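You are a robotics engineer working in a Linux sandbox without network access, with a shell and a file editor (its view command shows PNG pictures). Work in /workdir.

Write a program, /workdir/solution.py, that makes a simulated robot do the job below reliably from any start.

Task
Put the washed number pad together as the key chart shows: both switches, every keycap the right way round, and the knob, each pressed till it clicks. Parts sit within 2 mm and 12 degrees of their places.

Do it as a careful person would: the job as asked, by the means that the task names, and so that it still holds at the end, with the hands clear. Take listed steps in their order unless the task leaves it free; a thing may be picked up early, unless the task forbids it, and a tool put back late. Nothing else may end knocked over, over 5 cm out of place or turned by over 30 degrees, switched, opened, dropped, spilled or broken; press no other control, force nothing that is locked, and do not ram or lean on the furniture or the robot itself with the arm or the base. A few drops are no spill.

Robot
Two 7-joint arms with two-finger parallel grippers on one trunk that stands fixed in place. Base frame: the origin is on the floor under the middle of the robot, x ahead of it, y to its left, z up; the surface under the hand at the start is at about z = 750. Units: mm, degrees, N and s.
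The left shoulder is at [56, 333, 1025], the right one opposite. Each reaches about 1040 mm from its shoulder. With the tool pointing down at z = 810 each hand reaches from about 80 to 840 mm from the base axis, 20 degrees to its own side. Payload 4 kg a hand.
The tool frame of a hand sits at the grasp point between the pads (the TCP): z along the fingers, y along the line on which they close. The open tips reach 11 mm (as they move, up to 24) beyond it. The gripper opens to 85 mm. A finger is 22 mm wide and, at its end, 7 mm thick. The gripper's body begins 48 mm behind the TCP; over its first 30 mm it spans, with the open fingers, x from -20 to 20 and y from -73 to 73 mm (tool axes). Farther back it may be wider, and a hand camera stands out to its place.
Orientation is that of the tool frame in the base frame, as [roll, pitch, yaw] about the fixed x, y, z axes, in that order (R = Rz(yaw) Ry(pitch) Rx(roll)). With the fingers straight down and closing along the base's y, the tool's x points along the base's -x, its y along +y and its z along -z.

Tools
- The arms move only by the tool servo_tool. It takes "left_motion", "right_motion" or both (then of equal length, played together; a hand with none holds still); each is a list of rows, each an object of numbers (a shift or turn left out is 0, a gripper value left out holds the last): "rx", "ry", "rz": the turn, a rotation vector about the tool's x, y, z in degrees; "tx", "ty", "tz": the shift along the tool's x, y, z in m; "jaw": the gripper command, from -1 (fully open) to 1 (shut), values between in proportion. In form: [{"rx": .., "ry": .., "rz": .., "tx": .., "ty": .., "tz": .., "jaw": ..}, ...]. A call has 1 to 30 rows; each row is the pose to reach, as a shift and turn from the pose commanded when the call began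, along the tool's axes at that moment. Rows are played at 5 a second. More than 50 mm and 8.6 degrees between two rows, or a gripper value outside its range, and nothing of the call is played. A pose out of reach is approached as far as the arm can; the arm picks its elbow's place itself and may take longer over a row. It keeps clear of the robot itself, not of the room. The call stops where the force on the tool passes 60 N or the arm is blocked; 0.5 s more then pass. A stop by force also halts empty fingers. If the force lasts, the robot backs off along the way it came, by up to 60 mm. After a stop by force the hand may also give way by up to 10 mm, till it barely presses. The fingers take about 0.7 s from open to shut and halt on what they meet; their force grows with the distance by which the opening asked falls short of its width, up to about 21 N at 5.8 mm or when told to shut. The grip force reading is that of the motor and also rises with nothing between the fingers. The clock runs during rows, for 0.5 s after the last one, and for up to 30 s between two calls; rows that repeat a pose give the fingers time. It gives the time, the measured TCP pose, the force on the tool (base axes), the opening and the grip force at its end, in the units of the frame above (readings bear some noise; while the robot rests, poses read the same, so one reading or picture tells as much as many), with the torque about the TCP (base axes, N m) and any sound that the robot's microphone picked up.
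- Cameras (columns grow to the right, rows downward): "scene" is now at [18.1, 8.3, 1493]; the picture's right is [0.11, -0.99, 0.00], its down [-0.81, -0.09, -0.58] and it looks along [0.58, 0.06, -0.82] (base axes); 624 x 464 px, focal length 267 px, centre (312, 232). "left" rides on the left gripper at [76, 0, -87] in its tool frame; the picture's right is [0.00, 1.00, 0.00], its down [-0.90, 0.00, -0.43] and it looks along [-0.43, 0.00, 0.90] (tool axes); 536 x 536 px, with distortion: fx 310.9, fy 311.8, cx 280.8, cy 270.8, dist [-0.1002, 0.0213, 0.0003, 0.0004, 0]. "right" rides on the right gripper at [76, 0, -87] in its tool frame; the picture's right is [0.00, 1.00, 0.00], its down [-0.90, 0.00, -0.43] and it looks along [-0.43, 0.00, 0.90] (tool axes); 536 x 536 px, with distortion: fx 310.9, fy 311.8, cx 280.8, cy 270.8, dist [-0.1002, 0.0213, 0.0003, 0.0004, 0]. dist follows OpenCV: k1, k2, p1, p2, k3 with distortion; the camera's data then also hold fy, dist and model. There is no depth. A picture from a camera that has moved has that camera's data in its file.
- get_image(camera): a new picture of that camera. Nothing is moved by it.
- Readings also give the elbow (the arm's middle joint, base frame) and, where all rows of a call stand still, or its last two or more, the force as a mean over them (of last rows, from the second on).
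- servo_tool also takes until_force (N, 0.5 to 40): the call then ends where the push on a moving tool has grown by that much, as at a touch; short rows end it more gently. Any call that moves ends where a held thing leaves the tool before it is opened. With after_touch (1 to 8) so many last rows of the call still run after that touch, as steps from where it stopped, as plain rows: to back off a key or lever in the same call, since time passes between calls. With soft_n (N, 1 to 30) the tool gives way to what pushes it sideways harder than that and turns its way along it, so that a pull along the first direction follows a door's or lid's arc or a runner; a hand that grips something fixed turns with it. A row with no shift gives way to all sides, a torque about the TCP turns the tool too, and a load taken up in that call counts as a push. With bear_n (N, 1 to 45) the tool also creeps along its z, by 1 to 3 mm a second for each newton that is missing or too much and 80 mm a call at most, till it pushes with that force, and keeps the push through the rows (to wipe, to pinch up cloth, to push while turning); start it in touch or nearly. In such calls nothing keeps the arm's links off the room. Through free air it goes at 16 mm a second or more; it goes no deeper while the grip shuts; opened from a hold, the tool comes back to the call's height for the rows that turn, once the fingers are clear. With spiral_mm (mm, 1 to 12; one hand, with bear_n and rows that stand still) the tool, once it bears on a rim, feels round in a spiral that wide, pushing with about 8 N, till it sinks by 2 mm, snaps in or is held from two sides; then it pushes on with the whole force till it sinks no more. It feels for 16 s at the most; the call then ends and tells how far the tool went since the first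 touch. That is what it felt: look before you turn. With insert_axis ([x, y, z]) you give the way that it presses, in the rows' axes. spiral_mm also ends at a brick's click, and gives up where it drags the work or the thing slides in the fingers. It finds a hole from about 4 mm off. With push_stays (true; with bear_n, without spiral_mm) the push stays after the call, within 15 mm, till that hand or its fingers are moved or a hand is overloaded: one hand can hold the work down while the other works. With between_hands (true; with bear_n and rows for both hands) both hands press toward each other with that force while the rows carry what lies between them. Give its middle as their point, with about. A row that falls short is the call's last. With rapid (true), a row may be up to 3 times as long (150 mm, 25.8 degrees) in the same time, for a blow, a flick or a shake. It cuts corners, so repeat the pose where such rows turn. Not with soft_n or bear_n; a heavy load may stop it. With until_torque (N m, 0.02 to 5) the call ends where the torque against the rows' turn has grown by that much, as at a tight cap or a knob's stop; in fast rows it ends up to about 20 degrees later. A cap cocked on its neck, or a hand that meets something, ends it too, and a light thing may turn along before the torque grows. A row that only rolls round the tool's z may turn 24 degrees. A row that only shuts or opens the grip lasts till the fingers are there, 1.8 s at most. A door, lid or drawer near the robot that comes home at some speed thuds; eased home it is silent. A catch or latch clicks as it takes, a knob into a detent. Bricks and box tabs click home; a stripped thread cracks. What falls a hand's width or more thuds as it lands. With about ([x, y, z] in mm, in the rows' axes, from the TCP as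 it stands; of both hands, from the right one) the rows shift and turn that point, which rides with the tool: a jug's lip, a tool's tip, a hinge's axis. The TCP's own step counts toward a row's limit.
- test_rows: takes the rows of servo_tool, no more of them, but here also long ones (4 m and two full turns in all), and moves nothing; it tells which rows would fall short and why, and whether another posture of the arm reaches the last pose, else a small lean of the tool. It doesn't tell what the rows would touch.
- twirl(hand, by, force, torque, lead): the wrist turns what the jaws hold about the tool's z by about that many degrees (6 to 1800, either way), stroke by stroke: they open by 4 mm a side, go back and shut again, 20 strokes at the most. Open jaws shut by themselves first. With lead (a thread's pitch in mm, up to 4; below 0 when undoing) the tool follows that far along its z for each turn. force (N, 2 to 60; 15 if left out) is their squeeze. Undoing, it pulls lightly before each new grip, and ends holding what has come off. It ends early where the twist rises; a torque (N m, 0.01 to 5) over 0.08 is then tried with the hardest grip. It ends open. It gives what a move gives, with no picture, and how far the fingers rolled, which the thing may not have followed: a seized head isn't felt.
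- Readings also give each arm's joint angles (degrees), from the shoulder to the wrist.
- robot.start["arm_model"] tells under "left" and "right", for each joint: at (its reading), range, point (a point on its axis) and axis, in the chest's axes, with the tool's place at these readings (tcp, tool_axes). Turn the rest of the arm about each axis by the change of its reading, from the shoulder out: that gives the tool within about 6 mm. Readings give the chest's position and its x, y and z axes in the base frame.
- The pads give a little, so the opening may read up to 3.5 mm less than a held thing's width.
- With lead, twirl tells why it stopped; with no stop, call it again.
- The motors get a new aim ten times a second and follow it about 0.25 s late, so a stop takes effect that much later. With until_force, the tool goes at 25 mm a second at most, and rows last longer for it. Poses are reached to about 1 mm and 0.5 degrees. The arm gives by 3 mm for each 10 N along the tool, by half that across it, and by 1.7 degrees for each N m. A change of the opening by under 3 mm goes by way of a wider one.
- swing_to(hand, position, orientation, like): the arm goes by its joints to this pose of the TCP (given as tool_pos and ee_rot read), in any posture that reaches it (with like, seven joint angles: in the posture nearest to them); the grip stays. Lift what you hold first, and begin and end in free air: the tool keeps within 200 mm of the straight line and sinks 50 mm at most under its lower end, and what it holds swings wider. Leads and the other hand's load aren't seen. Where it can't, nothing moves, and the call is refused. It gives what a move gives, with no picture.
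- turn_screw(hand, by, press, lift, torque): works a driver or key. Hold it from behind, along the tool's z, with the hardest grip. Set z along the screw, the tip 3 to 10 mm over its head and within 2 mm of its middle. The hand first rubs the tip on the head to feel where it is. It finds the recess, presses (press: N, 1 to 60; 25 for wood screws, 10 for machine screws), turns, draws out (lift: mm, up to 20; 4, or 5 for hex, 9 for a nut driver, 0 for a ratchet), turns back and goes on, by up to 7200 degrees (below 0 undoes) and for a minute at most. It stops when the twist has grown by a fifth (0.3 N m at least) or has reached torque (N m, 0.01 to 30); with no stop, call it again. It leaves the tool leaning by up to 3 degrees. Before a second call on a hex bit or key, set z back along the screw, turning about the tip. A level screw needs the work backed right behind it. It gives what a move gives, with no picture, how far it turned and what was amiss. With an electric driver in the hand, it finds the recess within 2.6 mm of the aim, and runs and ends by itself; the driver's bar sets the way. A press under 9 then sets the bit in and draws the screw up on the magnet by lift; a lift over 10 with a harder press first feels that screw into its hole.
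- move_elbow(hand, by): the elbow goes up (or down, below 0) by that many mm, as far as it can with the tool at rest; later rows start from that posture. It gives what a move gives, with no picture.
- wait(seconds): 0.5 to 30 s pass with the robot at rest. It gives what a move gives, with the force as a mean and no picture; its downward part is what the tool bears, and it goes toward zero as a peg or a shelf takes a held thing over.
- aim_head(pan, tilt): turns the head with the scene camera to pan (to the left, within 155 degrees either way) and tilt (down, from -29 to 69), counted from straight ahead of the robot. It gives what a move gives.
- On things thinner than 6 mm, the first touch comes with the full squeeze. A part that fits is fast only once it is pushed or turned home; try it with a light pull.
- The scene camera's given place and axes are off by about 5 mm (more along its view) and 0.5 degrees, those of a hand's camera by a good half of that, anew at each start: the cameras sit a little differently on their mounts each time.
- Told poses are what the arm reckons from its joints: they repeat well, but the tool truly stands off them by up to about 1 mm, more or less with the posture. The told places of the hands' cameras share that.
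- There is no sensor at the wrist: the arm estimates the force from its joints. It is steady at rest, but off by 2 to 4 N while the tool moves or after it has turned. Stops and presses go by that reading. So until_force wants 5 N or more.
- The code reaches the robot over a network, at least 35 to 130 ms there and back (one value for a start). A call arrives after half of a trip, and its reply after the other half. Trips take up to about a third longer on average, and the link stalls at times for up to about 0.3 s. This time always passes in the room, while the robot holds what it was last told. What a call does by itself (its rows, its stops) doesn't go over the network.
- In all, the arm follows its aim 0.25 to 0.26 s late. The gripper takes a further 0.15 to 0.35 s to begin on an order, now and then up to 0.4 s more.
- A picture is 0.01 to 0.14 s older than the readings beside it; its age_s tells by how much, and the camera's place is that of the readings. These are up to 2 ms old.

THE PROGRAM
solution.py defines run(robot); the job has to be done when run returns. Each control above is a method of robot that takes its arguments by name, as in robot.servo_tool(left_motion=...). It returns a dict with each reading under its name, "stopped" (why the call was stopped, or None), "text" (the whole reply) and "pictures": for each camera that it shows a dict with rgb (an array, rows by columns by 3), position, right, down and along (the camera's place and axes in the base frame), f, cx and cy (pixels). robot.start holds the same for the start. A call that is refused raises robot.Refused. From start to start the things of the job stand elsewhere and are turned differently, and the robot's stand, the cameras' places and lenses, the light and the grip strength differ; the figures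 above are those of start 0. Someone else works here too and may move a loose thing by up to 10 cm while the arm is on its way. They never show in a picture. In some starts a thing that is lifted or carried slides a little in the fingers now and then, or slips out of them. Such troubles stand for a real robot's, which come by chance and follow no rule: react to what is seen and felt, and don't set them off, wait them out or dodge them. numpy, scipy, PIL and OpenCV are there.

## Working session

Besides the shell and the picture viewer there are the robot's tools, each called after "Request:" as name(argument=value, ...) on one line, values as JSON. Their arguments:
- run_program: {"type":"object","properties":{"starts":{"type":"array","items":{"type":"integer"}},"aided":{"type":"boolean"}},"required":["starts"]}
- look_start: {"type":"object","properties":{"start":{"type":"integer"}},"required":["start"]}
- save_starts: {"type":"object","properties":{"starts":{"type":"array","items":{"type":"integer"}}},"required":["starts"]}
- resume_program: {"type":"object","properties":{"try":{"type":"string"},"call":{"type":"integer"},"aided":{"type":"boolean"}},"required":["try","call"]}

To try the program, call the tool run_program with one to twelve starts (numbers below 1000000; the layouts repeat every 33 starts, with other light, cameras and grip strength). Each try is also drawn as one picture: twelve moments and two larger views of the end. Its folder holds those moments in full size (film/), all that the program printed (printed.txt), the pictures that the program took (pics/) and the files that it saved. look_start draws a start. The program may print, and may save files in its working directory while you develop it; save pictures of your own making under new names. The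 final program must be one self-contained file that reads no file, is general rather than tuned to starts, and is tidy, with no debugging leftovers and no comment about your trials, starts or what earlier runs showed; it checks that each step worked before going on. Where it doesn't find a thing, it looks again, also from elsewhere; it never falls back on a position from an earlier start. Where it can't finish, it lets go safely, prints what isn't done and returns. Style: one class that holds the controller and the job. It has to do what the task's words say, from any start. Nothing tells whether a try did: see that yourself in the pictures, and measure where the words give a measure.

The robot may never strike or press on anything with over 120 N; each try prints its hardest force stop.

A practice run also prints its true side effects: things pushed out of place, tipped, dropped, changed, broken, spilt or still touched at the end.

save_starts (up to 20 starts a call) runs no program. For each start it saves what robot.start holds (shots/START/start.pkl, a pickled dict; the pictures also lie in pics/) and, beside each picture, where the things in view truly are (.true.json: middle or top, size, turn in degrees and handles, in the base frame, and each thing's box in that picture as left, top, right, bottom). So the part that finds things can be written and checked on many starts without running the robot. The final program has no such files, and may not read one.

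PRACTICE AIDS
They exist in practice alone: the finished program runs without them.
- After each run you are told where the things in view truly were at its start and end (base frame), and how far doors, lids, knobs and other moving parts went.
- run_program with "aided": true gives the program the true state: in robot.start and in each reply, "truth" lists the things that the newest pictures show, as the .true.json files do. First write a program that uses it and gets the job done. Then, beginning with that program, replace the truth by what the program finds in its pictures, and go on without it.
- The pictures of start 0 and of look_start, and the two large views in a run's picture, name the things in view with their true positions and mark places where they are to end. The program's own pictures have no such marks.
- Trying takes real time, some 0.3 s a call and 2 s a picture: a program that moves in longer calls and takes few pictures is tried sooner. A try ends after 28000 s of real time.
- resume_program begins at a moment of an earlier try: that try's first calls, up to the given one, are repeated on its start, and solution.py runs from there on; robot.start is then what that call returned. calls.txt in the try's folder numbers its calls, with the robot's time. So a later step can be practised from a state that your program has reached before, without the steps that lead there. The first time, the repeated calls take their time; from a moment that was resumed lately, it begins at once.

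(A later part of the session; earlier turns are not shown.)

```bash
cd /workdir; cat src/p4_arm.py; sed -n 1,300p src/p5_job.py
```

```text
# ---------------------------------------------------------------- what an arm can do

HANDS = {"left": 1, "right": -1}
SHOULDER = np.array([60.0, 330.0, 1025.0])
UPPER_ARM, FOREARM, WRIST = 421.0, 314.0, 309.5
FINGERTIP = 24.3        # how far nearly shut fingers reach beyond the TCP
TILTS = (0, 8, -8, 15, -15, 22, -22, 30, -30, -37, -44)
DETOURS = ((0, 0, 0), (-60, 0, 0), (-60, 60, 0), (-140, 0, 0), (-140, 60, 60), (-240, 0, 0), (-80, 0, 240), (0, 0, 280))
# The hand above its fingers as balls: x, y, z in the tool's frame, and radius.
HAND_BALLS = np.array([(0, 40, -58, 24), (0, -40, -58, 24), (0, 0, -100, 40), (80, 0, -100, 20), (-45, 0, -115, 18),
                       (56, 30, -152, 20), (56, -30, -152, 20), (0, 0, -150, 42), (0, 0, -200, 45),
                       (0, 0, -255, 50), (0, 0, -310, 62)], float)


def posture(hand, tool):
    """With the elbow up: the wrist's roll from its stop, and the margin left to the arm's limits."""
    span = apply(tool, (0, 0, -WRIST)) - SHOULDER * (1, HANDS[hand], 1)
    length = np.linalg.norm(span)
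    out = span / length
    up = np.array([0, 0, 1]) - out[2] * out
    along = np.clip((FOREARM ** 2 - UPPER_ARM ** 2 + length ** 2) / (2 * length * FOREARM), -1, 1)
    to_elbow = np.sqrt(1 - along ** 2) * up / np.linalg.norm(up) - along * out
    elbow_out = (span + FOREARM * to_elbow)[:2] @ span[:2] / np.linalg.norm(span[:2])
    to_elbow = to_elbow @ tool[:3, :3]
    roll = np.degrees(np.arctan2(HANDS[hand] * to_elbow[1], to_elbow[0])) % 360
    bend = np.degrees(np.arccos(-to_elbow[2]))
    return roll, min(718 - length, elbow_out - 30, roll - 10, 335 - roll, bend - 18, 112 - bend)


def between(hand, start, goal, shares):
    """Tool poses on the straight way, turning the way that the wrist allows."""
    def parts(tool):
        upright = tool @ DOWN
        yaw = yaw_of(upright)
        return np.r_[tool[:3, 3], turn_of(upright @ flat(0, 0, 0, -yaw)), yaw]

    a, b = parts(start), parts(goal)
    rolled = HANDS[hand] * (posture(hand, goal)[0] - posture(hand, start)[0])
    b[6] = a[6] + rolled + wrap(b[6] - a[6] - rolled)
    return [pose(p[:3], p[3:6]) @ flat(0, 0, 0, p[6]) @ DOWN for p in a + np.outer(shares, b - a)]


def fingers_at(place, yaw, tilt, inset):
    """The tool's pose with its lowest fingertip corner level with `place`.

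    Leaning fingers are moved by up to `inset`, so that this corner comes nearer to the place.
    """
    shift = np.clip(tilt / 12, -1, 1) * inset
    rise = (11 - abs(shift)) * abs(np.sin(np.radians(tilt)))
    return hand_pose(*(place + (0, 0, rise)), yaw, tilt) @ pose((-shift, 0, -FINGERTIP))


def lowest_tip(tool):
    return apply(tool, rect(22, 0, FINGERTIP))[:, 2].min()


def gap_to(points, place, size):
    """Level distances from points to a rectangle."""
    beyond = abs(apply(inv(place), points)[..., :2]) - np.array(size[:2]) / 2
    return np.linalg.norm(np.maximum(beyond, 0), axis=-1) + np.minimum(beyond.max(-1), 0)


# ---------------------------------------------------------------- the job

# Each step puts a kind of part on a site; the stages follow the chart's order.
STAGES = ([("switch", "Num"), ("switch", "Enter")], [(key, key) for key in CHART], [("knob", "knob")])
CARRY = TABLE + PLATE + 22      # a carried part's underside stays this high
CLOSE = 240.0                   # from nearer than this, legends are read for certain


def habit_of(kind):
    """How high a part is gripped, how high over the plate it is let go and sits, and how hard it is pressed."""
    grip, release, seat, force = {"switch": (7, -2, -5, 22), "knob": (4, 4, 0, 20)}.get(kind, (4, None, 6, 15))
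    return SimpleNamespace(grip=grip, release=release, seat=seat, force=force)


def middle_of(part):
    return apply(part.pose, (0, 0, size_of(part.kind)[2] / 2))


class Setback(Exception):
    """A step did not work out and has to be begun anew."""


class Failure(Exception):
    """The job cannot be finished."""


class NumberPadJob:
    """Holds the controller and all that is known about the table, and does the job."""

    def __init__(self, robot):
        self.robot = robot
        self.state = dict(robot.start)
        self.mounts = dict.fromkeys(HANDS, NOMINAL_MOUNT)
        self.hand = "left"          # the hand at work; the other one is parked
        self.snaps = self.pops = 0  # how often a part was heard to click home, and to come loose
        self.popped_at = None
        self.pad = self.chart = self.work_area = None
        self.loose = []             # the parts that lie about; their kind is None where it isn't known
        self.bare = set()           # places where the cloth was seen to be bare
        self.failed_grips = []
        self.last_seen = {}
        self.done = []

    # ------------------------------------------------------------ moving

    def tool(self):
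        turn = Rotation.from_euler("xyz", self.state[self.hand + "_ee_rot"], degrees=True)
        return pose(self.state[self.hand + "_tool_pos"], turn.as_rotvec(degrees=True))

    def opening(self):
        return self.state[self.hand + "_width"]

    def call(self, control, **arguments):
        """Works a control of the robot, and listens for clicks."""
        self.state.update(getattr(self.robot, control)(**arguments))
        heard = " ".join(line for line in self.state["text"].splitlines() if line.startswith("heard"))
        self.snaps += heard.count("snap")
        self.pops += heard.count("pop")
        if "pop" in heard:
            self.popped_at = self.tool() @ flat(0, 0, FINGERTIP)

    def servo(self, rows, **options):
        self.call("servo_tool", **{self.hand + "_motion": rows}, **options)

    def follow(self, poses, opening=None, **options):
        """Leads the tool through these poses; tells whether it got to the last one."""
        start = self.tool()
        for first in range(0, len(poses), 20):
            part, rows = poses[first:first + 20], []
            for step in (inv(start) @ p for p in part):
                values = np.r_[step[:3, 3] / 1000, turn_of(step)].tolist()
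                rows.append(dict(zip(("tx", "ty", "tz", "rx", "ry", "rz"), values)))
            if opening is not None:
                rows[0]["jaw"] = 1 - opening / 42.5
            self.servo(rows, **options)
            start = part[-1]
            if self.state["stopped"] or not alike(start, self.tool(), 8, 4):
                return False
        return True

    def line(self, start, goal, step):
        way = between(self.hand, start, goal, np.linspace(0, 1, 9))
        turn = max(np.linalg.norm(turn_of(inv(a) @ b)) for a, b in zip(way, way[1:]))
        n = int(max(np.linalg.norm((goal - start)[:3, 3]) / step, turn)) + 1
        return between(self.hand, start, goal, np.linspace(0, 1, n + 1)[1:])

    def move(self, goal, step=20, opening=None, **options):
        return self.follow(self.line(self.tool(), goal, step), opening, **options)

    def jaw(self, opening):
        self.servo([{"jaw": 1 - opening / 42.5}])

    def margin(self, hand, tool):
        """Above zero where the arm reaches this pose and keeps clear of the table and the chart."""
        balls, radii = apply(tool, HAND_BALLS[:, :3]), HAND_BALLS[:, 3]
        margin = min(posture(hand, tool)[1], (balls[:, 2] - radii).min() - TABLE - 34)
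        if self.chart is None:
            return margin
        x, y, z = apply(inv(self.chart), np.vstack([balls, tool[:3, 3]])).T
        cos, sin = np.cos(np.radians(CHART_SLOPE)), np.sin(np.radians(CHART_SLOPE))
        before = np.max([z * cos - y * sin, y - CHART_SIZE[1] * cos, z - CHART_SIZE[1] * sin], 0)
        gaps = np.hypot(np.maximum(before, 0), np.maximum(abs(x) - CHART_SIZE[0] / 2, 0))
        return min(margin, (gaps - np.r_[radii, 18]).min() - 10)

    def travel(self, goal, step=45, opening=None):
        """Takes the raised hand to a pose, round or over the chart where it stands in the way."""
        start = self.tool()
        least = min(0, self.margin(self.hand, start) - 3)
        for detour, shares in product(DETOURS, ((0.15, 0.85), (0, 1))):
            corners = [pose(detour) @ p for p in between(self.hand, start, goal, shares) if any(detour)]
            poses = [p for a, b in zip([start] + corners, corners + [goal]) for p in self.line(a, b, step)]
            if min(self.margin(self.hand, p) for p in poses[:-1] + [start]) > min(least, self.margin(self.hand, goal) - 3):
                return self.follow(poses + [goal], opening)
        raise Setback("no free way for the arm")

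    def rise(self, height=CARRY + 8):
        """Lifts the fingertips to this height, if they are lower."""
        lacking = height - lowest_tip(self.tool())
        return lacking < 1 or self.move(raised(self.tool(), lacking))

    def park(self):
        """Takes the hand up and aside, and brings the arm into its home posture."""
        side = HANDS[self.hand]
        home = hand_pose(400, 560 * side, 1060, 170 * side)
        self.rise()
        if self.tool()[2, 3] < 1040:
            try:
                self.travel(home)
            except Setback:
                self.rise(TABLE + 150)
        like = np.array([-34 * side, 14, 0, 88, 0, 78, 44])
        if apart(self.tool(), home) > 20 or abs(like - self.state[self.hand + "_joint angles"]).max() > 45:
            angles = Rotation.from_matrix(home[:3, :3]).as_euler("xyz", degrees=True)
            self.call("swing_to", hand=self.hand, position=home[:3, 3].tolist(), orientation=angles.tolist(),
                      like=like.tolist())
        if apart(self.tool(), home) > 20:
            raise Setback("the arm does not get out of the way")

    def use(self, hand):
        if hand != self.hand:
            self.park()
            self.hand = hand

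    # ------------------------------------------------------------ looking

    def picture(self, camera):
        self.call("get_image", camera=camera)
        return self.state["pictures"][camera]

    def view(self):
        return view_of(self.picture(self.hand), self.tool(), self.mounts[self.hand], self.opening())

    def aim(self, target, distance, hands=HANDS, facing=None, opening=None):
        """Brings a hand camera over a point; tells whether that could be done."""
        options = []
        for hand, yaw, tilt in product(hands, range(0, 360, 30), (-40, -25, -10, 5, 20)):
            tool = hand_pose(*target, yaw, tilt) @ pose((0.15 * distance - 76, 0, 87 - distance))
            cost = abs(tilt + 10) + 30 * (hand != self.hand)
            cost += abs(wrap(yaw - (yaw_of(self.tool() @ DOWN) if facing is None else facing))) / 8
            if self.margin(hand, tool) > 0:
                options.append((cost, hand, tool))
        if not options:
            return False
        _, hand, tool = min(options, key=lambda o: o[0])
        self.use(hand)
        self.rise()
        return self.travel(tool, opening=opening)

    def overview(self):
        """Finds the chart and gives the likely places of the pad, from the head's camera."""
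        for self.hand in HANDS:
            self.park()
        for pan, tilt in ((-8, 52), (-25, 46), (12, 58)):
            self.call("aim_head", pan=pan, tilt=tilt)
            view = view_of(self.picture("scene"))
            chart, pads = find_chart(view), find_pads(view)
            if chart is not None and pads:
                self.chart = chart
                return pads
        raise Setback("the pad or the chart is not in sight")

    def pad_model(self):
        model = [case_solid(), shaft_solid()]
        if ("knob", "knob") in self.done:
            model[1] = placed(solid_of("knob"), flat(*SITES["knob"], habit_of("knob").seat))
        for key in CHART:
            if ("switch", key) in self.done or ("switch", key) not in STAGES[0]:
                model.append(placed(solid_of("switch", True), flat(*SITES[key], habit_of("switch").seat)))
            if (key, key) in self.done:
                cap = placed(solid_of(key), flat(*SITES[key], habit_of(key).seat))
                tint = "cream" if key in "0123456789." else "blue" if key == "Enter" else "grey"
                model[-1] = model[-1] + [(corners, tint + shade) for corners, shade in cap]
        return model

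    def fit_pad(self, view, guess, held=None, blurs=(2, 2, 1, 0, 0)):
        """Updates the pad's pose from a picture; tells whether the pad showed near the guess."""
        model = self.pad_model()
        if held:
            model.append([(corners, "skip") for corners, _ in placed(solid_of(held.kind), inv(guess) @ held.pose)])
        for _ in range(4):
            found = fit(view, model, guess, (4, 4, 1, 0, 0, 3), blurs, tile=24, fine=3, level=3 + len(self.done) / 2)
            moved, guess = np.abs(apply(inv(guess) @ found.pose, rect(60, 90, 0)) - rect(60, 90, 0)).max(), found.pose
            if moved < 0.7:
                break
        NOTE('pad', six(guess), found.misfit, found.shown)
        if found.misfit > 0.42 or found.shown < 0.15 or abs(guess[2, 3] - TABLE - PLATE) > 4:
            return False
        self.pad = guess
        return True

    def spot_pad(self, view):
        guesses = (guess @ flat(0, 0, 0, yaw) for guess in find_pads(view) for yaw in (0, 180))
        return any(self.fit_pad(view, guess, blurs=(6, 5, 4, 3, 2, 1, 0)) for guess in guesses)

    def find_pad(self):
        if self.aim(self.pad[:3, 3], 340, [self.hand]) and self.spot_pad(self.view()):
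            return
        if not any(self.aim(guess[:3, 3], 340) and self.spot_pad(self.view()) for guess in self.overview()):
            raise Setback("the pad is not in sight")

    def get_bearings(self):
        """Looks the table over with both hands, and learns from their fingers where their cameras sit."""
        self.pad, views = self.overview()[0], []
        for hand, side in HANDS.items():
            shots = []
            for x, y in ((-90, 250), (90, 230), (60, 30), (-90, 60)):
                if self.aim(self.pad[:3, 3] + (x, y * side, -PLATE), 320, [hand], 180, 85):
                    shots.append((self.picture(hand), self.tool()))
            self.mounts[hand], plainness = mount_of([picture for picture, _ in shots] + [self.robot.start["pictures"][hand]])
            NOTE('mount', hand, self.mounts[hand][:3, 3], plainness, len(shots))
            if plainness < 0.1:
                raise Setback("a hand camera does not show its fingers")
            views += [view_of(picture, tool, self.mounts[hand], 85) for picture, tool in shots]
        views.sort(key=lambda view: apart(view.camera, self.pad))
        if not any(self.spot_pad(view) for view in views[:3]):
            self.find_pad()
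        for view in views:
            self.take_in(view)
        places = [part.pose[:2, 3] for part in self.loose if part.kind] + [*apply(self.pad, rect(200, 200, 0))[:, :2]]
        self.work_area = cv2.convexHull(np.float32(places))
        NOTE('loose', [(p.kind, *p.pose[:2, 3].round().tolist(), round(yaw_of(p.pose))) for p in self.loose])

    def take_in(self, view, anew=None):
        """Brings the list of loose parts up to date with a picture; the part `anew` is measured in any case."""
        eye = view.camera[:3, 3]
        points = patch((*np.round(eye[:2], -1), TABLE + 7), round(1.15 * (eye[2] - TABLE), -1), 1)
        odd, shown = oddness(view, points)
        bare = cv2.erode((shown & (cv2.blur(odd, (5, 5)) < 0.12)).astype(np.uint8), disc(57), borderValue=0)
        self.bare |= set(map(tuple, points[::10, ::10, :2][bare[::10, ::10] > 0]))
        gone = cv2.erode((shown & (odd < 0.08)).astype(np.uint8), disc(9), borderValue=0)
        for part in list(self.loose):
            col, row = np.clip(middle_of(part) - points[0, 0], 0, len(points) - 1)[:2].astype(int)
            if part is anew or gone[row, col]:
                self.forget(part)
        for point in (points[i] for i in spots(odd, shown)):
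            distance = np.linalg.norm(point - eye) ** 2 / (eye[2] - point[2])
            sight = point + np.outer((0, 12, 25), eye - point) / (eye[2] - point[2])
            if gap_to(sight, self.pad, PAD_SIZE).min() < 3 or np.hypot(*(point - eye)[:2]) > 1.1 * (eye[2] - TABLE):
                continue
            if gap_to(point, self.chart @ flat(0, 150, 0), (CHART_SIZE[0], 300)) < 8:
                continue
            known = [part for part in self.loose if np.hypot(*(middle_of(part) - point)[:2]) < 14]
            if any(part.distance < 1.1 * distance and part.kind for part in known):
                continue
            part = upright_part(view, point)
            if part or not any(other.kind or other.distance < distance for other in known):
                part = part or SimpleNamespace(kind=None, pose=flat(*point[:2], TABLE))
                part.distance = distance
                self.forget(*known)
                self.loose.append(part)

    def forget(self, *parts):
        self.last_seen.update((part.kind, part.pose) for part in parts)
        self.loose = [part for part in self.loose if not any(part is other for other in parts)]

    def search(self, kind, round_):
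        """Looks for a missing part: round where it was last seen, then all over the table."""
        def doubtful(part):
            due = sum(step[0] == part.kind and step not in self.done for stage in STAGES for step in stage)
            near = cv2.pointPolygonTest(self.work_area, part.pose[:2, 3].tolist(), True) > -110
            return near and part.distance > CLOSE and sum(other.kind == part.kind for other in self.loose) > due

        last = self.last_seen.get(kind, self.pad)
        places = [pose((x, y, 0)) @ self.pad for y in (-330, -110, 110, 330) for x in (-110, 110)]
        for place in [last] + sorted(places, key=lambda p: apart(p, last)):
            if self.aim((*place[:2, 3], TABLE), 290, facing=180 + 60 * round_, opening=85):
                self.take_in(self.view())
            for part in sorted(filter(doubtful, self.loose), key=lambda p: apart(p.pose, place))[:2] + [None]:
                if any(other.kind == kind for other in self.loose):
                    return
                if part and self.aim(part.pose[:3, 3], 200, opening=85):
                    self.take_in(self.view(), part)
        raise Setback("not found")

    # ------------------------------------------------------------ planning

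    def site(self, site, height=0.0):
        return self.pad @ flat(*SITES[site], height)
```

```bash
cd /workdir; sed -n 301,600p src/p5_job.py; cat dev/wrap.py
```

```text
    def crowding(self, part, tool, opening):
        """By how much the open fingers come too near to other things."""
        fingers = apply(tool, grid((-11, 0, 11), np.outer((-1, 1), opening / 2 + np.array([0, 8])).ravel(), FINGERTIP))
        gaps = [gap_to(fingers, other.pose, size_of(other.kind)).min() for other in self.loose if other is not part]
        return max(0, 4 - min(gaps + [gap_to(fingers, self.pad, PAD_SIZE).min() - 8]))

    def grips(self, part, site):
        """The ways to pick up an upright part, the best first; `direct` ones also reach its site."""
        place, habit, found = part.pose, habit_of(part.kind), []
        for hand, side, tilt in product(HANDS, range(0, 360, 30 if part.kind == "knob" else 90), TILTS):
            height = habit.grip - min(abs(tilt) / 10, 2)
            tool = fingers_at(place[:3, 3] + (0, 0, height), yaw_of(place) + side, tilt, 5)
            margin = min(self.margin(hand, raised(tool, dz)) for dz in (0, 45))
            if margin < 0:
                continue
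            width = size_of(part.kind)[side % 180 == 0]
            cost = abs(tilt) + 12 * self.crowding(part, tool, width + 9) + 6 * (hand != self.hand) + width / 5
            cost += 30 / (margin + 3) + 20 * sum(alike(tool, failed, 15, 20) for failed in self.failed_grips)
            for yaw in {"switch": (0, 180), "knob": (side - 90, side + 90)}.get(part.kind, [0]):
                held = inv(tool) @ place @ flat(0, 0, 0, yaw)
                at_site = min(self.margin(hand, self.site(site, z) @ inv(held)) for z in (0, 25))
                turn = abs(posture(hand, self.site(site) @ inv(held))[0] - posture(hand, tool)[0])
                found.append(SimpleNamespace(hand=hand, tool=tool, held=held, width=width, direct=at_site > 0,
                                             cost=cost + turn / 100 + (30 / (at_site + 3) if at_site > 0 else 60)))
        return sorted(found, key=lambda grip: grip.cost)

    # ------------------------------------------------------------ handling parts

    def approach(self, part, site):
        """Brings the hand over a part and measures it from there, till place and plan agree."""
        for _ in range(4):
            grips = self.grips(part, site)
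            if not grips:
                self.forget(part)
                raise Setback("out of reach")
            self.use(grips[0].hand)
            self.rise()
            self.travel(raised(grips[0].tool, 45), opening=grips[0].width + 14)
            self.take_in(self.view(), part)
            seen = [other for other in self.loose if other.kind == part.kind]
            if not seen:
                break
            before, part = part, min(seen, key=lambda other: apart(other.pose, part.pose))
            if apart(before.pose, part.pose) < 12 and part.distance < CLOSE + 90:
                for grip in self.grips(part, site):
                    if grip.hand == self.hand and alike(self.tool(), grip.tool, 70, 25) and grip.cost < grips[0].cost + 15:
                        return part, grip
        self.failed_grips.append(grips[0].tool)
        raise Setback("not where it was seen")

    def settle(self, goal):
        """Comes down on a pose in steps, each of which takes up the error left by the one before."""
        for height in (7, 3, 0):
            if not self.move(raised(goal, height)) or self.state[self.hand + "_wrist_force"][2] > 8:
                raise Setback("something is in the way")

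    def pick(self, part, grip):
        """Grips a part; gives its pose in the tool's frame."""
        self.failed_grips.append(grip.tool)
        self.move(raised(grip.tool, 16), opening=grip.width + 9)
        self.settle(grip.tool)
        if self.tool()[2, 3] > grip.tool[2, 3] + 2:
            raise Setback("something is under the fingers")
        self.jaw(0)
        NOTE('shut', six(inv(grip.tool) @ self.tool()), self.opening())
        if not -4 < self.opening() - grip.width < 1:
            raise Setback("not gripped")
        self.failed_grips.pop()
        held = grip.held.copy()
        held[[0, 2], 3] = (inv(self.tool()) @ grip.tool @ grip.held)[[0, 2], 3]
        self.forget(part)
        return held

    def carry(self, kind, held, goal):
        """Takes the held part to a pose over the table or the pad."""
        lift = max(CARRY - (self.tool() @ held)[2, 3], 0)
        arrived = (lift < 3 or self.move(raised(self.tool(), lift), 15)) and self.travel(goal @ inv(held), 30)
        self.last_seen[kind] = self.tool() @ held
        if self.opening() < 5 or not arrived:
            raise Setback("lost on the way")

    def in_hand(self, view, kind, held):
        """Measures the held part: its pose, or None where it has slid in the fingers."""
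        guess = self.tool() @ held
        KEEP(kind=kind, guess=guess, held=held)
        along = np.cross(self.tool()[:3, 1], (0, 0, 1))
        fits = [fit(view, [solid_of(kind)], pose(along * slid) @ guess, (1.5, 1.5, 0, 0, 0, 0), tile=8)
                for slid in ([0] if kind in CHART else range(-8, 9, 2))]
        part = min(fits, key=lambda f: f.misfit + 0.1 * (apart(f.pose, guess) > 1.5))
        likeness, key, read = read_legend(view, guess @ flat(0, 0, size_of(kind)[2]), CHART, 3)[0]
        NOTE('held', kind, six(inv(guess) @ part.pose)[:2], part.misfit, likeness, key, six(inv(guess) @ read)[[0, 1, 5]], self.opening())
        if apart(part.pose, guess) > 1.7 or kind in CHART and (key != kind or apart(read, guess) > 1.9):
            return None
        return part.pose

    def set_down(self, kind, held, site):
        """Puts the held part on a bare place of the table, from where it can be taken to its site."""
        now = self.tool() @ held
        places = np.array([(*p, TABLE) for p in self.bare if cv2.pointPolygonTest(self.work_area, p, True) > 0])
        room = np.min([gap_to(places, self.pad, PAD_SIZE) - 10]
                      + [gap_to(places, part.pose, size_of(part.kind)) for part in self.loose], 0)
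        cost = np.linalg.norm(places - now[:3, 3], axis=1) + np.linalg.norm(places - self.pad[:3, 3], axis=1)
        for place in places[np.argsort(cost + 40 * np.maximum(42 - room, 0))][::3]:
            for yaw in (0, 90, -90, 180):
                goal = flat(*place, yaw_of(self.pad) + yaw)
                if min(self.margin(self.hand, raised(goal, dz) @ inv(held)) for dz in (0, 45)) < 3:
                    continue
                part = SimpleNamespace(kind=kind, pose=goal, distance=np.inf, misfit=0)
                if any(grip.direct and grip.cost < 60 for grip in self.grips(part, site)):
                    self.carry(kind, held, raised(goal, CARRY - TABLE))
                    self.move(raised(goal, 12) @ inv(held))
                    self.move(goal @ inv(held), 3, until_force=7)
                    self.jaw(self.opening() + 10)
                    self.loose.append(part)
                    return
        raise Setback("no bare place on the table")

    def deliver(self, kind, held, site):
        """Takes the held part to its site and lets it go there; tells whether it did."""
        habit, width, just_found = habit_of(kind), self.opening(), False
        for _ in range(3):
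            over = self.site(site, CARRY - TABLE - PLATE)
            if self.margin(self.hand, over @ inv(held)) < -3:
                return False
            self.carry(kind, held, over)
            view = self.view()
            seen = self.in_hand(view, kind, held)
            if seen is None or abs(self.opening() - width) > 0.9:
                return False
            if not self.fit_pad(view, self.pad, SimpleNamespace(kind=kind, pose=seen)) and not just_found:
                self.find_pad()
                just_found = True
            elif apart(self.site(site), over) < 8:
                break
        else:
            return False
        held = inv(self.tool()) @ seen
        goal = self.site(site) @ inv(held)
        release = habit.release or self.pad[2, 3] + habit.seat + size_of(kind)[2] + 1.1 - lowest_tip(goal)
        goal = raised(goal, release)
        if habit.release:
            self.settle(raised(goal, 3 if kind == "switch" else 7))
            self.move(goal, 2)
            NOTE('in', six(inv(self.site(site)) @ self.tool() @ held))
            if self.tool()[2, 3] > goal[2, 3] + 1.3:
                self.servo([{}] * 3, bear_n=8, spiral_mm=3)
        else:
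            self.settle(goal)
            if self.in_hand(self.view(), kind, held) is None:
                return False
        NOTE('release', six(inv(self.site(site)) @ self.tool() @ held), self.opening())
        self.jaw(self.opening() + (3.5 if kind == "switch" else 6))
        return True

    def sits(self, view, key):
        """Whether a keycap lies level and the right way round on its switch."""
        face = self.site(key, habit_of(key).seat + size_of(key)[2] + 0.7)
        KEEP(kind=key, face=face)
        likeness, read, place = read_legend(view, face, CHART, 4)[0]
        NOTE('sits', key, likeness, read, six(inv(face) @ place)[[0, 1, 5]])
        return read == key and likeness > 0.55 and apart(place, face) < 2 and abs(yaw_of(inv(face) @ place)) < 12

    def press(self, kind, site, force):
        """Presses on the middle of a part with the shut fingers."""
        top, options = self.site(site, habit_of(kind).seat + size_of(kind)[2]), []
        for hand, side, tilt in product(HANDS, range(0, 360, 90), (0, 12, -12, 18, -18, 25, -25, -32)):
            tool = fingers_at(top[:3, 3], yaw_of(top) + side, tilt, 9.5)
            if min(self.margin(hand, raised(tool, dz)) for dz in (0, 20)) > 0:
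                turn = np.linalg.norm(turn_of(inv(self.tool()) @ tool))
                options.append((abs(tilt) + turn / 8 + 40 * (hand != self.hand), hand, tool))
        if not options:
            raise Setback("out of reach")
        _, hand, tool = min(options, key=lambda o: o[0])
        self.use(hand)
        # The arm gives way outward under a load, so it pushes a little toward its shoulder.
        inward = (SHOULDER * (1, HANDS[hand], 1) - tool[:3, 3]) * (1, 1, 0)
        way = 0.22 * inward / np.linalg.norm(inward) + (0, 0, -0.975)
        clear = self.pad[2, 3] + 25
        self.rise(clear if alike(self.tool(), tool, 45, 20) else CARRY + 8)
        self.travel(raised(tool, clear - lowest_tip(tool)), 20, opening=0)
        self.move(pose(-way * (3.5 if kind in CHART else 6)) @ tool)
        if self.opening() > 3:
            self.jaw(0)
        start = self.tool()
        self.servo([{}] * 8, bear_n=force, insert_axis=(way @ start[:3, :3]).tolist())
        NOTE('pressed', kind, force, (self.tool() - tool)[:3, 3], self.state[self.hand + "_wrist_force"], self.snaps, self.pops)
        back = -way @ start[:3, :3] * (0.8 * force + 9) / 1000
        self.servo([dict(zip(("tx", "ty", "tz"), (back * share).tolist())) for share in (0.5, 1)])

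    def secure(self):
        """Where seated parts were heard to come loose, presses round that place till as many have clicked again."""
        def remoteness(step):
            distance = gap_to(self.popped_at[:3, 3], self.site(step[1]), size_of(step[0]))
            return (distance if distance > 0 else 16) + 40 * pressed.count(step)

        topmost, pressed = {site: (kind, site) for kind, site in self.done}.values(), []
        for _ in range(45):
            if self.snaps - self.pops >= len(self.done):
                return
            step, pops = min(topmost, key=remoteness), self.pops
            self.press(*step, habit_of(step[0]).force + 7 * min(pressed.count(step), 2))
            pressed = pressed + [step] if pops == self.pops else []
        raise Failure("a part has come loose and does not click again")

    def mount_part(self, part, site):
        """One go at a step: it ends with the part seated, or put down where it is easier to take."""
        part, grip = self.approach(part, site)
        NOTE('grip', part.kind, grip.hand, six(grip.tool @ DOWN), grip.direct, grip.cost, part.misfit)
        held, snaps = self.pick(part, grip), self.snaps
        if not (grip.direct and self.deliver(part.kind, held, site)):
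            self.set_down(part.kind, held, site)
            return
        if part.kind in CHART and not self.sits(self.view(), part.kind):
            raise Setback("it fell beside its switch")
        for extra in (0, 6, 12):
            if self.snaps == snaps:
                self.press(part.kind, site, habit_of(part.kind).force + extra)
        if self.snaps == snaps:
            raise Setback("no click")
        self.done.append((part.kind, site))

    def let_go(self):
        """Opens the fingers and lifts them clear."""
        if 5 < self.opening() < 60:
            self.jaw(self.opening() + 6)
        self.rise()

    def do_stage(self, steps):
        tries = dict.fromkeys(steps, 0)
        while (todo := [step for step in steps if step not in self.done]) or self.snaps - self.pops < len(self.done):
            options = [(min([grip.cost for grip in self.grips(part, site)] + [500]) + 20 * part.misfit, part, (kind, site))
                       for kind, site in todo for part in self.loose if part.kind == kind]
            _, part, step = min(options, key=lambda o: o[0], default=(0, None, (todo or steps)[0]))
            tries[step] += 1 if part else 4
            if tries[step] > 10:
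                raise Failure(f"no success with the {step[0]}")
            try:
                self.secure()
                if part:
                    self.mount_part(part, step[1])
                elif todo:
                    self.search(step[0], tries[step] // 8)
            except (Setback, self.robot.Refused) as setback:
                NOTE('SETBACK', setback)
                self.let_go()

    def run(self):
        try:
            self.get_bearings()
            for steps in STAGES:
                self.do_stage(steps)
        except (Setback, Failure) as reason:
            print("Stopped:", reason)
        self.let_go()
        self.park()
        missing = [step for steps in STAGES for step in steps if step not in self.done]
        print("Not done:", missing)


def run(robot):
    NumberPadJob(robot).run()


import pickle, traceback
def six(m): return np.r_[m[:3,3],turn_of(m)]
_LOG=[]; _N=[0]; _JOB=[None]
def NOTE(*a):
    open('say.txt','a').write(f'{_N[0]} p{len(_LOG)-1} '+' '.join(str(np.round(x,2).tolist()) if isinstance(x,(np.ndarray,float)) else str(x) for x in a)+'\n')
def KEEP(**k): _LOG[-1].update(k)
import time as _t
_T0=_t.time()
class Spy:
    def __init__(s,r): s.r=r; s.start=r.start; s.Refused=r.Refused; s.st=dict(r.start)
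    def __getattr__(s,n):
        def f(**k):
            if _N[0]>900 or len(_LOG)>170 or _t.time()-_T0>2000: raise RuntimeError('practice cap')
            _N[0]+=1; o=getattr(s.r,n)(**k); j=_JOB[0]
            if n=='get_image':
                c=k['camera']; p=dict(o['pictures'][c]); p['rgb']=cv2.imencode('.png',p['rgb'])[1] if 0 else p['rgb']
                if 'heard' in o['text']: NOTE('   > pic',o['text'][-200:])
                _LOG.append(dict(pic=p,cam=c,tag=str(_N[0]),truth=o.get('truth'),st={a:b for a,b in s.st.items() if a not in('pictures','arm_model')},mount=j.mounts.get(c),pad=j.pad,chart=j.chart,done=list(j.done)))
            else:
                s.st.update(o); h=j.hand
                x=[l[:150] for l in o['text'].split('\n') if not l.startswith(('left_','right_','chest','head','time_s','left joints','right joints'))]
                x=[l for l in x if 'by as much as was asked' not in l and not l.startswith('stops so far')]
                open('moves.txt','a').write(f"{_N[0]} {o['time_s']} {h} {o[h+'_tool_pos']} {o[h+'_ee_rot']} F{o[h+'_wrist_force']} w{o[h+'_width']} {o[h+'_joint angles']}\n")
                if x or np.linalg.norm(o[h+'_wrist_force'])>9: NOTE('   >',*x,o[h+'_wrist_force'])
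            return o
        return f
def run(robot):
    job=_JOB[0]=NumberPadJob(Spy(robot))
    try: (EXPERIMENT(job) if 'EXPERIMENT' in globals() else job.run())
    except Exception: NOTE(traceback.format_exc()); print(traceback.format_exc()[-600:])
    NOTE('wall',_t.time()-_T0)
    pickle.dump(_LOG,open('log.pkl','wb'))
```

```bash
cd /workdir/dev; cat cur.py ed.py brief.py t22.py t30.py t27.py x2.py; ls ../runs | tail -15; df -h /workdir | tail -1
```

```text
import glob,pickle,json,sys,time
NOTE=print
for _f in sorted(glob.glob('/workdir/src/p[0-9]*.py')): exec(compile(open(_f).read(),_f,'exec'))
np.set_printoptions(precision=2,suppress=True,linewidth=170)
from geo import mosaic,gam
def six(m): return np.r_[m[:3,3],turn_of(m)]
def start(i): return pickle.load(open(f'/workdir/shots/{i}/start.pkl','rb'))
def truth(i):
    d={}
    for f in glob.glob(f'/workdir/shots/{i}/pics/*.true.json'):
        j=json.load(open(f))
        for t in (j if isinstance(j,list) else j.get('things',j)): d[t['name']+str(t['centre'])]=t
    return list(d.values())
def tool_from(st,h):
    m=np.eye(4); m[:3,:3]=Rotation.from_euler('xyz', st[h+'_ee_rot'], degrees=True).as_matrix(); m[:3,3]=st[h+'_tool_pos']; return m
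def log(r): return pickle.load(open(f'/workdir/runs/{r}/log.pkl','rb'))
MOUNT0=np.array([[-0.0002478761856125295, -0.9001890405517655, -0.43549928797632786, 77.62077116183063], [0.9999949000783099, -0.0016097995969408141, 0.0027583260555242785, 0.5342363456543576], [-0.0031840814637036402, -0.4354963832407218, 0.9001848486891361, -89.7501353979754], [0.0, 0.0, 0.0, 1.0]])
def hview(p,st,h,mount):
    w=st[h+'_width']/2; t=tip_of(2*w); free=np.ones((536,536),np.float32); L=lens_of(p)
    for g in (1,-1):
        P=[(x,g*y,z) for x in(-12,12) for y,z in((w-1,t),(w+9,t),(w-1,t-60),(w+45,t-45))]
        cv2.fillConvexPoly(free,cv2.convexHull(pixels(L,apply(inv(mount),P)).astype(np.int32)),0)
    free[390:]=0
    return SimpleNamespace(rgb=p['rgb'].astype(np.float32),lens=L,camera=tool_from(st,h)@mount,free=free)
def sview(p): return SimpleNamespace(rgb=p['rgb'].astype(np.float32),lens=lens_of(p),camera=camera_of(p),free=np.ones(p['rgb'].shape[:2],np.float32))
NAMES=dict(zip('lock divide times minus plus enter zero one two three four five six seven eight nine loose dot point'.split(),['Num','/','*','-','+','Enter']+list('0123456789')+['switch','.','.']))
def kind_of(t): return NAMES.get(t['name'].split()[0],'knob' if 'knob' in t['name'] else None)
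def sub(f,a,b,n=1):
    p='/workdir/src/'+[x for x in __import__('os').listdir('/workdir/src') if x.startswith(f)][0]; s=open(p).read()
    assert s.count(a)==n,(s.count(a),a); open(p,'w').write(s.replace(a,b))
def span(f,a,b,new):
    p='/workdir/src/'+[x for x in __import__('os').listdir('/workdir/src') if x.startswith(f)][0]; s=open(p).read()
    assert s.count(a)==1,(s.count(a),a); i=s.index(a); j=s.index(b,i+1) if b else len(s); open(p,'w').write(s[:i]+new+s[j:])
import sys,re,glob
for d in sorted(glob.glob('/workdir/runs/'+sys.argv[1]+'*')):
    print('==',d)
    try: L=open(d+'/say.txt').read().split('\n')
    except OSError: continue
    blocks=[[]]
    for l in L:
        if re.match(r'\d+ p\d+ grip ',l): blocks.append([])
        blocks[-1].append(l)
    ok=[]
    for b in blocks:
        t='\n'.join(b)
        if ' grip ' in b[0] and len([l for l in b if l])<=10 and 'snap' in t and 'stopped' not in t and 'Trace' not in t and 'pop' not in t and t.count('pressed')==1 and 'SETBACK' not in t and 'thud' not in t:
            w=b[0].split(); ok.append(f'{w[3]}({w[4][0]}{w[0]})'); continue
        if ok: print('ok',*ok); ok=[]
        last=None
        for l in b:
            if l.split()[2:]!=last and ' mount ' not in l: print(l[:int(sys.argv[2]) if len(sys.argv)>2 else 170])
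            last=l.split()[2:]
    if ok: print('ok',*ok)
from cur import *
def V(e): 
    h=e['cam']; return view_of(e['pic'],tool_from(e['st'],h),e['mount'],e['st'][h+'_width'])
def crop(v,p,r=30,s=4):
    return np.clip(sample(v,patch(p,r,1/s))[::-1,::-1].swapaxes(0,1),0,255).astype(np.uint8)
if __name__=='__main__':
  ims=[]
  for run,p,kind in (('012_start0',(430,-165,760),'+'),('012_start2',(510,-168,758),'switch')):
    L=log(run); n=0
    for i,e in enumerate(L):
        if e['cam']=='scene': continue
        e['mount']=[x for x in L if x['cam']==e['cam']][-1]['mount']
        v=V(e); eye=v.camera[:3,3]
        if sample(v,patch(p,12,6),v.free).min()<0.99 or np.hypot(*(eye-p)[:2])>1.1*(eye[2]-750): continue
        pts=patch((*np.round(eye[:2],-1),TABLE+7),round(1.15*(eye[2]-TABLE),-1),1); odd,sh=oddness(v,pts)
        sp=[pts[j][:2] for j in spots(odd,sh) if np.hypot(*(pts[j]-p)[:2])<25]
        u=upright_part(v,*(sp[0] if sp else p[:2]))
        print(run,i,eye.round(),sp,u and (u.kind,six(u.pose)[[0,1,5]],round(u.misfit,2)),[(round(a,2),b) for a,b,c in read_legend(v,flat(*p[:2],760.5),CHART)[:2]])
        ims.append(crop(v,p)); n+=1
        if n>=6: break
  mosaic(ims,6)
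from t22 import *
ims=[]; C=[]
for s,p,k,i0 in ((1,(572,130,756),'1',45),(1,(579,-4,756),'.',60),(3,(644,79,758),'8',65),(5,(505,-271,758),'1',30)):
    L=log(f'019_start{s}'); o=[]
    tr=[t for e in L[i0:] for t in e['truth'] or [] if kind_of(t)==k][:1]; print(s,k,tr)
    for i,e in enumerate(L):
        if e['cam']=='scene' or i<i0: continue
        v=V(e); eye=v.camera[:3,3]
        if sample(v,patch(p,16,8),v.free).min()<0.99 or np.hypot(*(eye-p)[:2])>1.1*(eye[2]-750): continue
        pts=patch((*np.round(eye[:2],-1),TABLE+7),round(1.15*(eye[2]-TABLE),-1),1); odd,sh=oddness(v,pts)
        sp=[pts[j] for j in spots(odd,sh) if np.hypot(*(pts[j]-p)[:2])<15]
        o.append((np.linalg.norm(eye-p),i,len(sp),crop(v,p,22,4)[...,::-1]))
        if sp: C.append((e,sp[0],k,tr and tr[0]))
    o.sort(key=lambda x:x[0]); print([(round(a),b,c) for a,b,c,d in o][:14]); ims+=[x[3] for x in o[:8]]+[o[0][3]*0]*(8-len(o))
mosaic(ims,8); pickle.dump(C,open('top.pkl','wb'))
from cur import *
worst=[]
for s in range(33):
    T=truth(s); job=NumberPadJob(SimpleNamespace(start={}))
    p=[t for t in T if t['name']=='number pad'][0]; job.pad=flat(*p['centre'][:2],TABLE+PLATE,p['yaw'])
    job.chart=find_chart(sview(start(s)['pictures']['scene']))
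    job.loose=[SimpleNamespace(kind=kind_of(t),pose=flat(*t['centre'][:2],TABLE,t['yaw'])) for t in T if kind_of(t)]
    o=[]; t0=time.time()
    for q in job.loose:
        g=job.grips(q,'Num' if q.kind=='switch' else q.kind)
        if not g or g[0].cost>35: o.append((q.kind,*q.pose[:2,3].astype(int).tolist(),g and (round(g[0].cost),round(lean_of(g[0].tool@DOWN)),int(g[0].direct))))
    if o: print(s,p['centre'][:2],job.chart is not None,o)
print(time.time()-t0)
def zs(job):
    o=job.robot.get_image(camera=job.hand)
    NOTE('truth',*[f"{t['name'][:5]}:{t['centre'][2]:.0f}/{t['yaw']:.0f}" for t in o['truth']])
def bear(job,key,tilt,yaw,force,lean,n=7,**k):
    top=fingers_at(job.site(key,6+10.2)[:3,3],yaw,tilt,0)@pose((-np.sign(tilt)*10,0,0))
    top=raised(top,job.site(key,16.2)[2,3]-lowest_tip(top))
    job.move(raised(top,7)); job.move(raised(top,3))
    out=top[:3,3]-SHOULDER; out[2]=0; out/=np.linalg.norm(out)
    ax=(np.array([0,0,-1.0])*np.cos(np.radians(lean))-out*np.sin(np.radians(lean)))@top[:3,:3]
    job.servo([{}]*n,bear_n=force,insert_axis=ax.tolist(),**k)
    s=f"{key} {lean} {k} {np.round((job.tool()-top)[:3,3],1)} F{job.state['left_wrist_force']} "+' '.join(l for l in job.state['text'].split('\n') if l.startswith(('heard','stopped')))
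    job.move(raised(top,20))
    NOTE('bear',s,'|',*[l for l in job.state['text'].split('\n') if l.startswith('heard')],np.round((job.tool()-top)[:3,3],1))
def EXPERIMENT(job):
    job.hand='left'
    job.jaw(0)
    if job.tool()[0,3]<650:
        job.pad=flat(585.1,45.2,766.3,-86.95)
        for k in ('Num','5','8','/'): bear(job,k,0,183,15,12)
        for k in ('5','8'): bear(job,k,0,183,15,20)
        for k in ('5','8'): bear(job,k,0,183,15,12,soft_n=1)
    else:
        job.pad=flat(721.5,53.0,766.3,-86.6)
        for k in '9+*-86': bear(job,k,-16,-176.6,15,14)
        for k in '9+*-86': bear(job,k,-16,-176.6,15,14,soft_n=1)
    job.move(raised(job.tool(),40),opening=60); zs(job)
014_start14
015_start0
016_start14
017_start0
018_start14
019_start1
019_start10
019_start12
019_start15
019_start3
019_start4
019_start5
019_start6
019_start7
019_start9
/dev/vda        252G  4.3G   77G   6% /
```

```bash
cd /workdir; grep -n -E "^(39[0-9]|4[0-3][0-9]) " runs/019_start12/say.txt | cut -c1-200; echo; grep -E "^(39[0-9]|4[0-2][0-9]) " runs/019_start10/say.txt | cut -c1-200; grep -h pop runs/019_*/say.txt | cut -c1-150
```

```text
178:390 p72    > [4.7, 7.7, 0.4]
179:391 p73 held 5 [0.01, -0.08] 0.44 0.94 5 [0.0, 0.0, 0.0] 16.3
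180:391 p73 release [0.44, -0.39, 14.64, -0.2, -0.1, 0.29] 16.3
181:393 p74 sits 5 0.93 5 [-0.0, -0.5, 0.0]
182:394 p74    > [5.4, 8.1, 0.5]
183:395 p74    > [4.1, 8.5, 0.0]
184:397 p74    > heard: snap [3.3, 6.9, 14.0]
185:397 p74 pressed 5 15 [-0.11, -0.21, -1.06] [3.3, 6.9, 14.0] 16 0
186:401 p75 grip Num right [709.56, -19.07, 779.09, 7.72, 5.34, -110.44] True 13.96 0.06
187:406 p75 shut [-0.07, 0.4, -0.12, 0.16, -0.1, -0.44] 16.3
188:409 p76 held Num [0.29, 0.08] 0.16 0.95 Num [0.5, 0.0, 0.0] 16.3
189:409 p76 pad [623.01, -161.0, 767.2, -0.0, 0.0, -88.56] 0.14 0.41
190:413 p77 held Num [0.04, -0.01] 0.14 0.95 Num [0.0, 0.0, 0.0] 16.3
191:413 p77 release [0.08, 0.44, 14.4, 0.3, -0.0, -0.08] 16.3
192:415 p78 sits Num 0.91 Num [0.5, 0.0, -10.0]
193:419 p78    > heard: snap, pop [1.2, 2.8, 15.2]
194:419 p78 pressed Num 15 [-0.08, 0.29, -1.3] [1.2, 2.8, 15.2] 17 1
195:423 p78    > [2.5, 3.3, 14.6]
196:423 p78 pressed 7 15 [0.26, 0.67, -1.41] [2.5, 3.3, 14.6] 17 1
197:427 p78    > [0.5, 4.3, 15.2]
198:427 p78 pressed 8 15 [-0.22, -0.38, -1.6] [0.5, 4.3, 15.2] 17 1
199:431 p78    > [1.2, 3.7, 15.4]
200:431 p78 pressed Num 15 [-0.48, 0.09, -1.4] [1.2, 3.7, 15.4] 17 1
201:435 p78    > [0.0, 4.1, 15.6]
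202:435 p78 pressed 4 15 [0.61, 0.35, -1.51] [0.0, 4.1, 15.6] 17 1

390 p72    > heard: snap [2.5, 5.4, 16.1]
390 p72 pressed 8 15 [-0.72, 0.1, -1.31] [2.5, 5.4, 16.1] 16 0
394 p73 grip Num left [704.13, 144.83, 778.6, 0.0, 0.0, 66.77] True 6.48 0.13
399 p73 shut [-0.68, 0.87, 0.2, 0.3, -0.3, -0.02] 16.8
402 p74 held Num [0.34, -0.66] 0.28 0.83 Num [0.5, -1.0, 0.0] 16.8
402 p74 pad [623.62, -3.36, 768.05, -0.0, 0.0, -93.05] 0.13 0.65
406 p75 held Num [0.01, -0.13] 0.29 0.87 Num [0.0, 0.0, 0.0] 16.8
406 p75 release [1.31, 0.15, 13.85, 0.1, -0.3, 0.05] 16.8
408 p76 sits Num 0.84 Num [0.0, -0.0, 0.0]
412 p76    > heard: pop, snap [1.5, 3.3, 14.8]
412 p76 pressed Num 15 [-0.61, -0.02, -1.25] [1.5, 3.3, 14.8] 17 1
417 p76    > [0.7, 3.5, 15.4]
417 p76 pressed 7 15 [-0.49, -0.43, -1.15] [0.7, 3.5, 15.4] 17 1
422 p76    > [2.4, 3.7, 15.2]
422 p76 pressed / 15 [0.1, 0.0, -1.25] [2.4, 3.7, 15.2] 17 1
427 p76    > [1.1, 7.2, 15.4]
427 p76 pressed 8 15 [0.13, 0.39, -1.05] [1.1, 7.2, 15.4] 17 1
257 p45    > heard: pop [1.3, 0.6, -0.5]
342 p58    > heard: pop, pop [-0.9, -0.9, -4.0]
412 p76    > heard: pop, snap [1.5, 3.3, 14.8]
537 p76    > heard: pop [-0.3, 6.1, 23.4]
419 p78    > heard: snap, pop [1.2, 2.8, 15.2]
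536 p78    > heard: pop [3.7, 3.5, 0.4]
378 p70    > heard: pop [0.1, -3.6, -0.4]
388 p70    > heard: pop [-1.8, -5.1, 0.5]
253 p46    > heard: pop [-0.1, -0.5, 0.7]
374 p64    > heard: pop, pop [0.7, 0.0, -0.4]
407 p68    > heard: pop, snap [-2.9, 1.9, 15.3]
```

```bash
cd /workdir; ls runs/019_start12; cat runs/019_start12/printed.txt | tail -5; sed -n 410,424p runs/019_start12/moves.txt | cut -c1-170; sed -n 412,424p runs/019_start12/calls.txt | cut -c1-200; ls runs/019_start12/film
```

```text
calls.txt
film
film.png
log.pkl
moves.txt
pics
printed.txt
say.txt
solution.py
Stopped: a part has come loose and does not click again
Not done: [('/', '/'), ('6', '6'), ('knob', 'knob')]
489 563.8 right [593.6, -170.1, 816.5] [-179.9, 0.2, 91.4] F[3.9, 3.5, -0.8] w0.0 [10.3, 47.4, -11.4, 79.8, 10.6, 54.0, 66.9]
490 565.0 right [571.8, -142.9, 817.2] [-180.0, -0.2, 91.3] F[3.6, 4.9, 0.1] w0.0 [13.2, 45.9, -11.7, 82.9, 10.4, 52.1, 63.6]
491 565.8 right [572.3, -143.2, 810.6] [-179.9, 0.2, 91.8] F[3.0, 4.8, 1.4] w0.0 [13.5, 46.6, -11.4, 82.8, 10.8, 51.8, 63.6]
492 568.0 right [570.9, -144.0, 806.4] [179.7, 0.2, 91.9] F[0.0, 3.1, 16.0] w0.0 [13.5, 46.7, -11.4, 83.7, 11.0, 50.5, 63.5]
493 568.9 right [574.3, -142.4, 818.2] [-179.9, 0.2, 91.8] F[3.6, 4.1, 0.4] w0.0 [13.4, 46.2, -11.7, 82.1, 10.8, 52.9, 63.7]
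494 569.7 right [574.1, -142.6, 820.8] [180.0, 0.2, 91.8] F[3.4, 4.4, 0.9] w0.0 [13.4, 46.0, -11.7, 82.0, 10.7, 53.2, 63.7]
495 571.1 right [582.0, -190.5, 816.1] [179.9, -0.3, 91.4] F[2.2, 5.3, 1.0] w0.0 [7.6, 45.5, -12.3, 84.2, 10.8, 51.3, 68.4]
496 571.9 right [583.9, -191.4, 810.9] [180.0, 0.2, 91.4] F[2.5, 4.7, 1.3] w0.0 [8.0, 46.3, -11.9, 83.7, 11.2, 51.3, 68.0]
497 574.0 right [582.5, -191.2, 806.2] [179.6, 0.1, 91.4] F[0.4, 4.6, 15.3] w0.0 [8.1, 46.3, -11.8, 84.8, 11.5, 49.7, 67.8]
498 575.0 right [585.4, -190.5, 818.7] [180.0, 0.2, 91.4] F[3.5, 4.7, 0.4] w0.0 [8.0, 45.7, -12.1, 83.1, 11.2, 52.4, 68.0]
499 575.8 right [585.3, -190.3, 819.5] [180.0, 0.2, 91.4] F[3.2, 4.9, 0.1] w0.0 [8.0, 45.7, -12.1, 83.0, 11.2, 52.6, 68.1]
500 577.4 right [609.0, -132.4, 816.6] [180.0, 0.2, 91.4] F[3.0, 3.1, 0.2] w0.0 [13.7, 50.4, -11.8, 73.1, 11.0, 57.7, 64.1]
501 578.1 right [610.3, -132.5, 811.4] [180.0, -0.3, 91.4] F[2.9, 3.2, 0.9] w0.0 [13.3, 50.9, -12.1, 73.3, 10.9, 56.8, 64.5]
502 580.3 right [609.4, -133.5, 806.2] [179.2, -0.5, 91.3] F[0.4, 2.5, 21.9] w0.0 [13.2, 50.7, -12.0, 74.8, 11.1, 54.6, 64.1]
503 581.3 right [611.9, -132.4, 816.6] [180.0, -0.3, 91.4] F[3.3, 4.1, 0.3] w0.0 [13.2, 50.7, -12.3, 72.6, 10.9, 57.7, 64.5]
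412 471.2 s servo_tool
413 471.3 s get_image
414 472.5 s servo_tool
415 472.5 s get_image
416 473.3 s servo_tool
417 474.5 s servo_tool
418 475.3 s servo_tool
419 477.4 s servo_tool
420 478.4 s servo_tool
421 479.6 s servo_tool
422 480.4 s servo_tool
423 482.6 s servo_tool
424 483.5 s servo_tool
00_0s.png
01_32s.png
02_60s.png
03_99s.png
04_137s.png
05_189s.png
06_236s.png
07_325s.png
08_448s.png
09_582s.png
10_648s.png
11_737s.png
```

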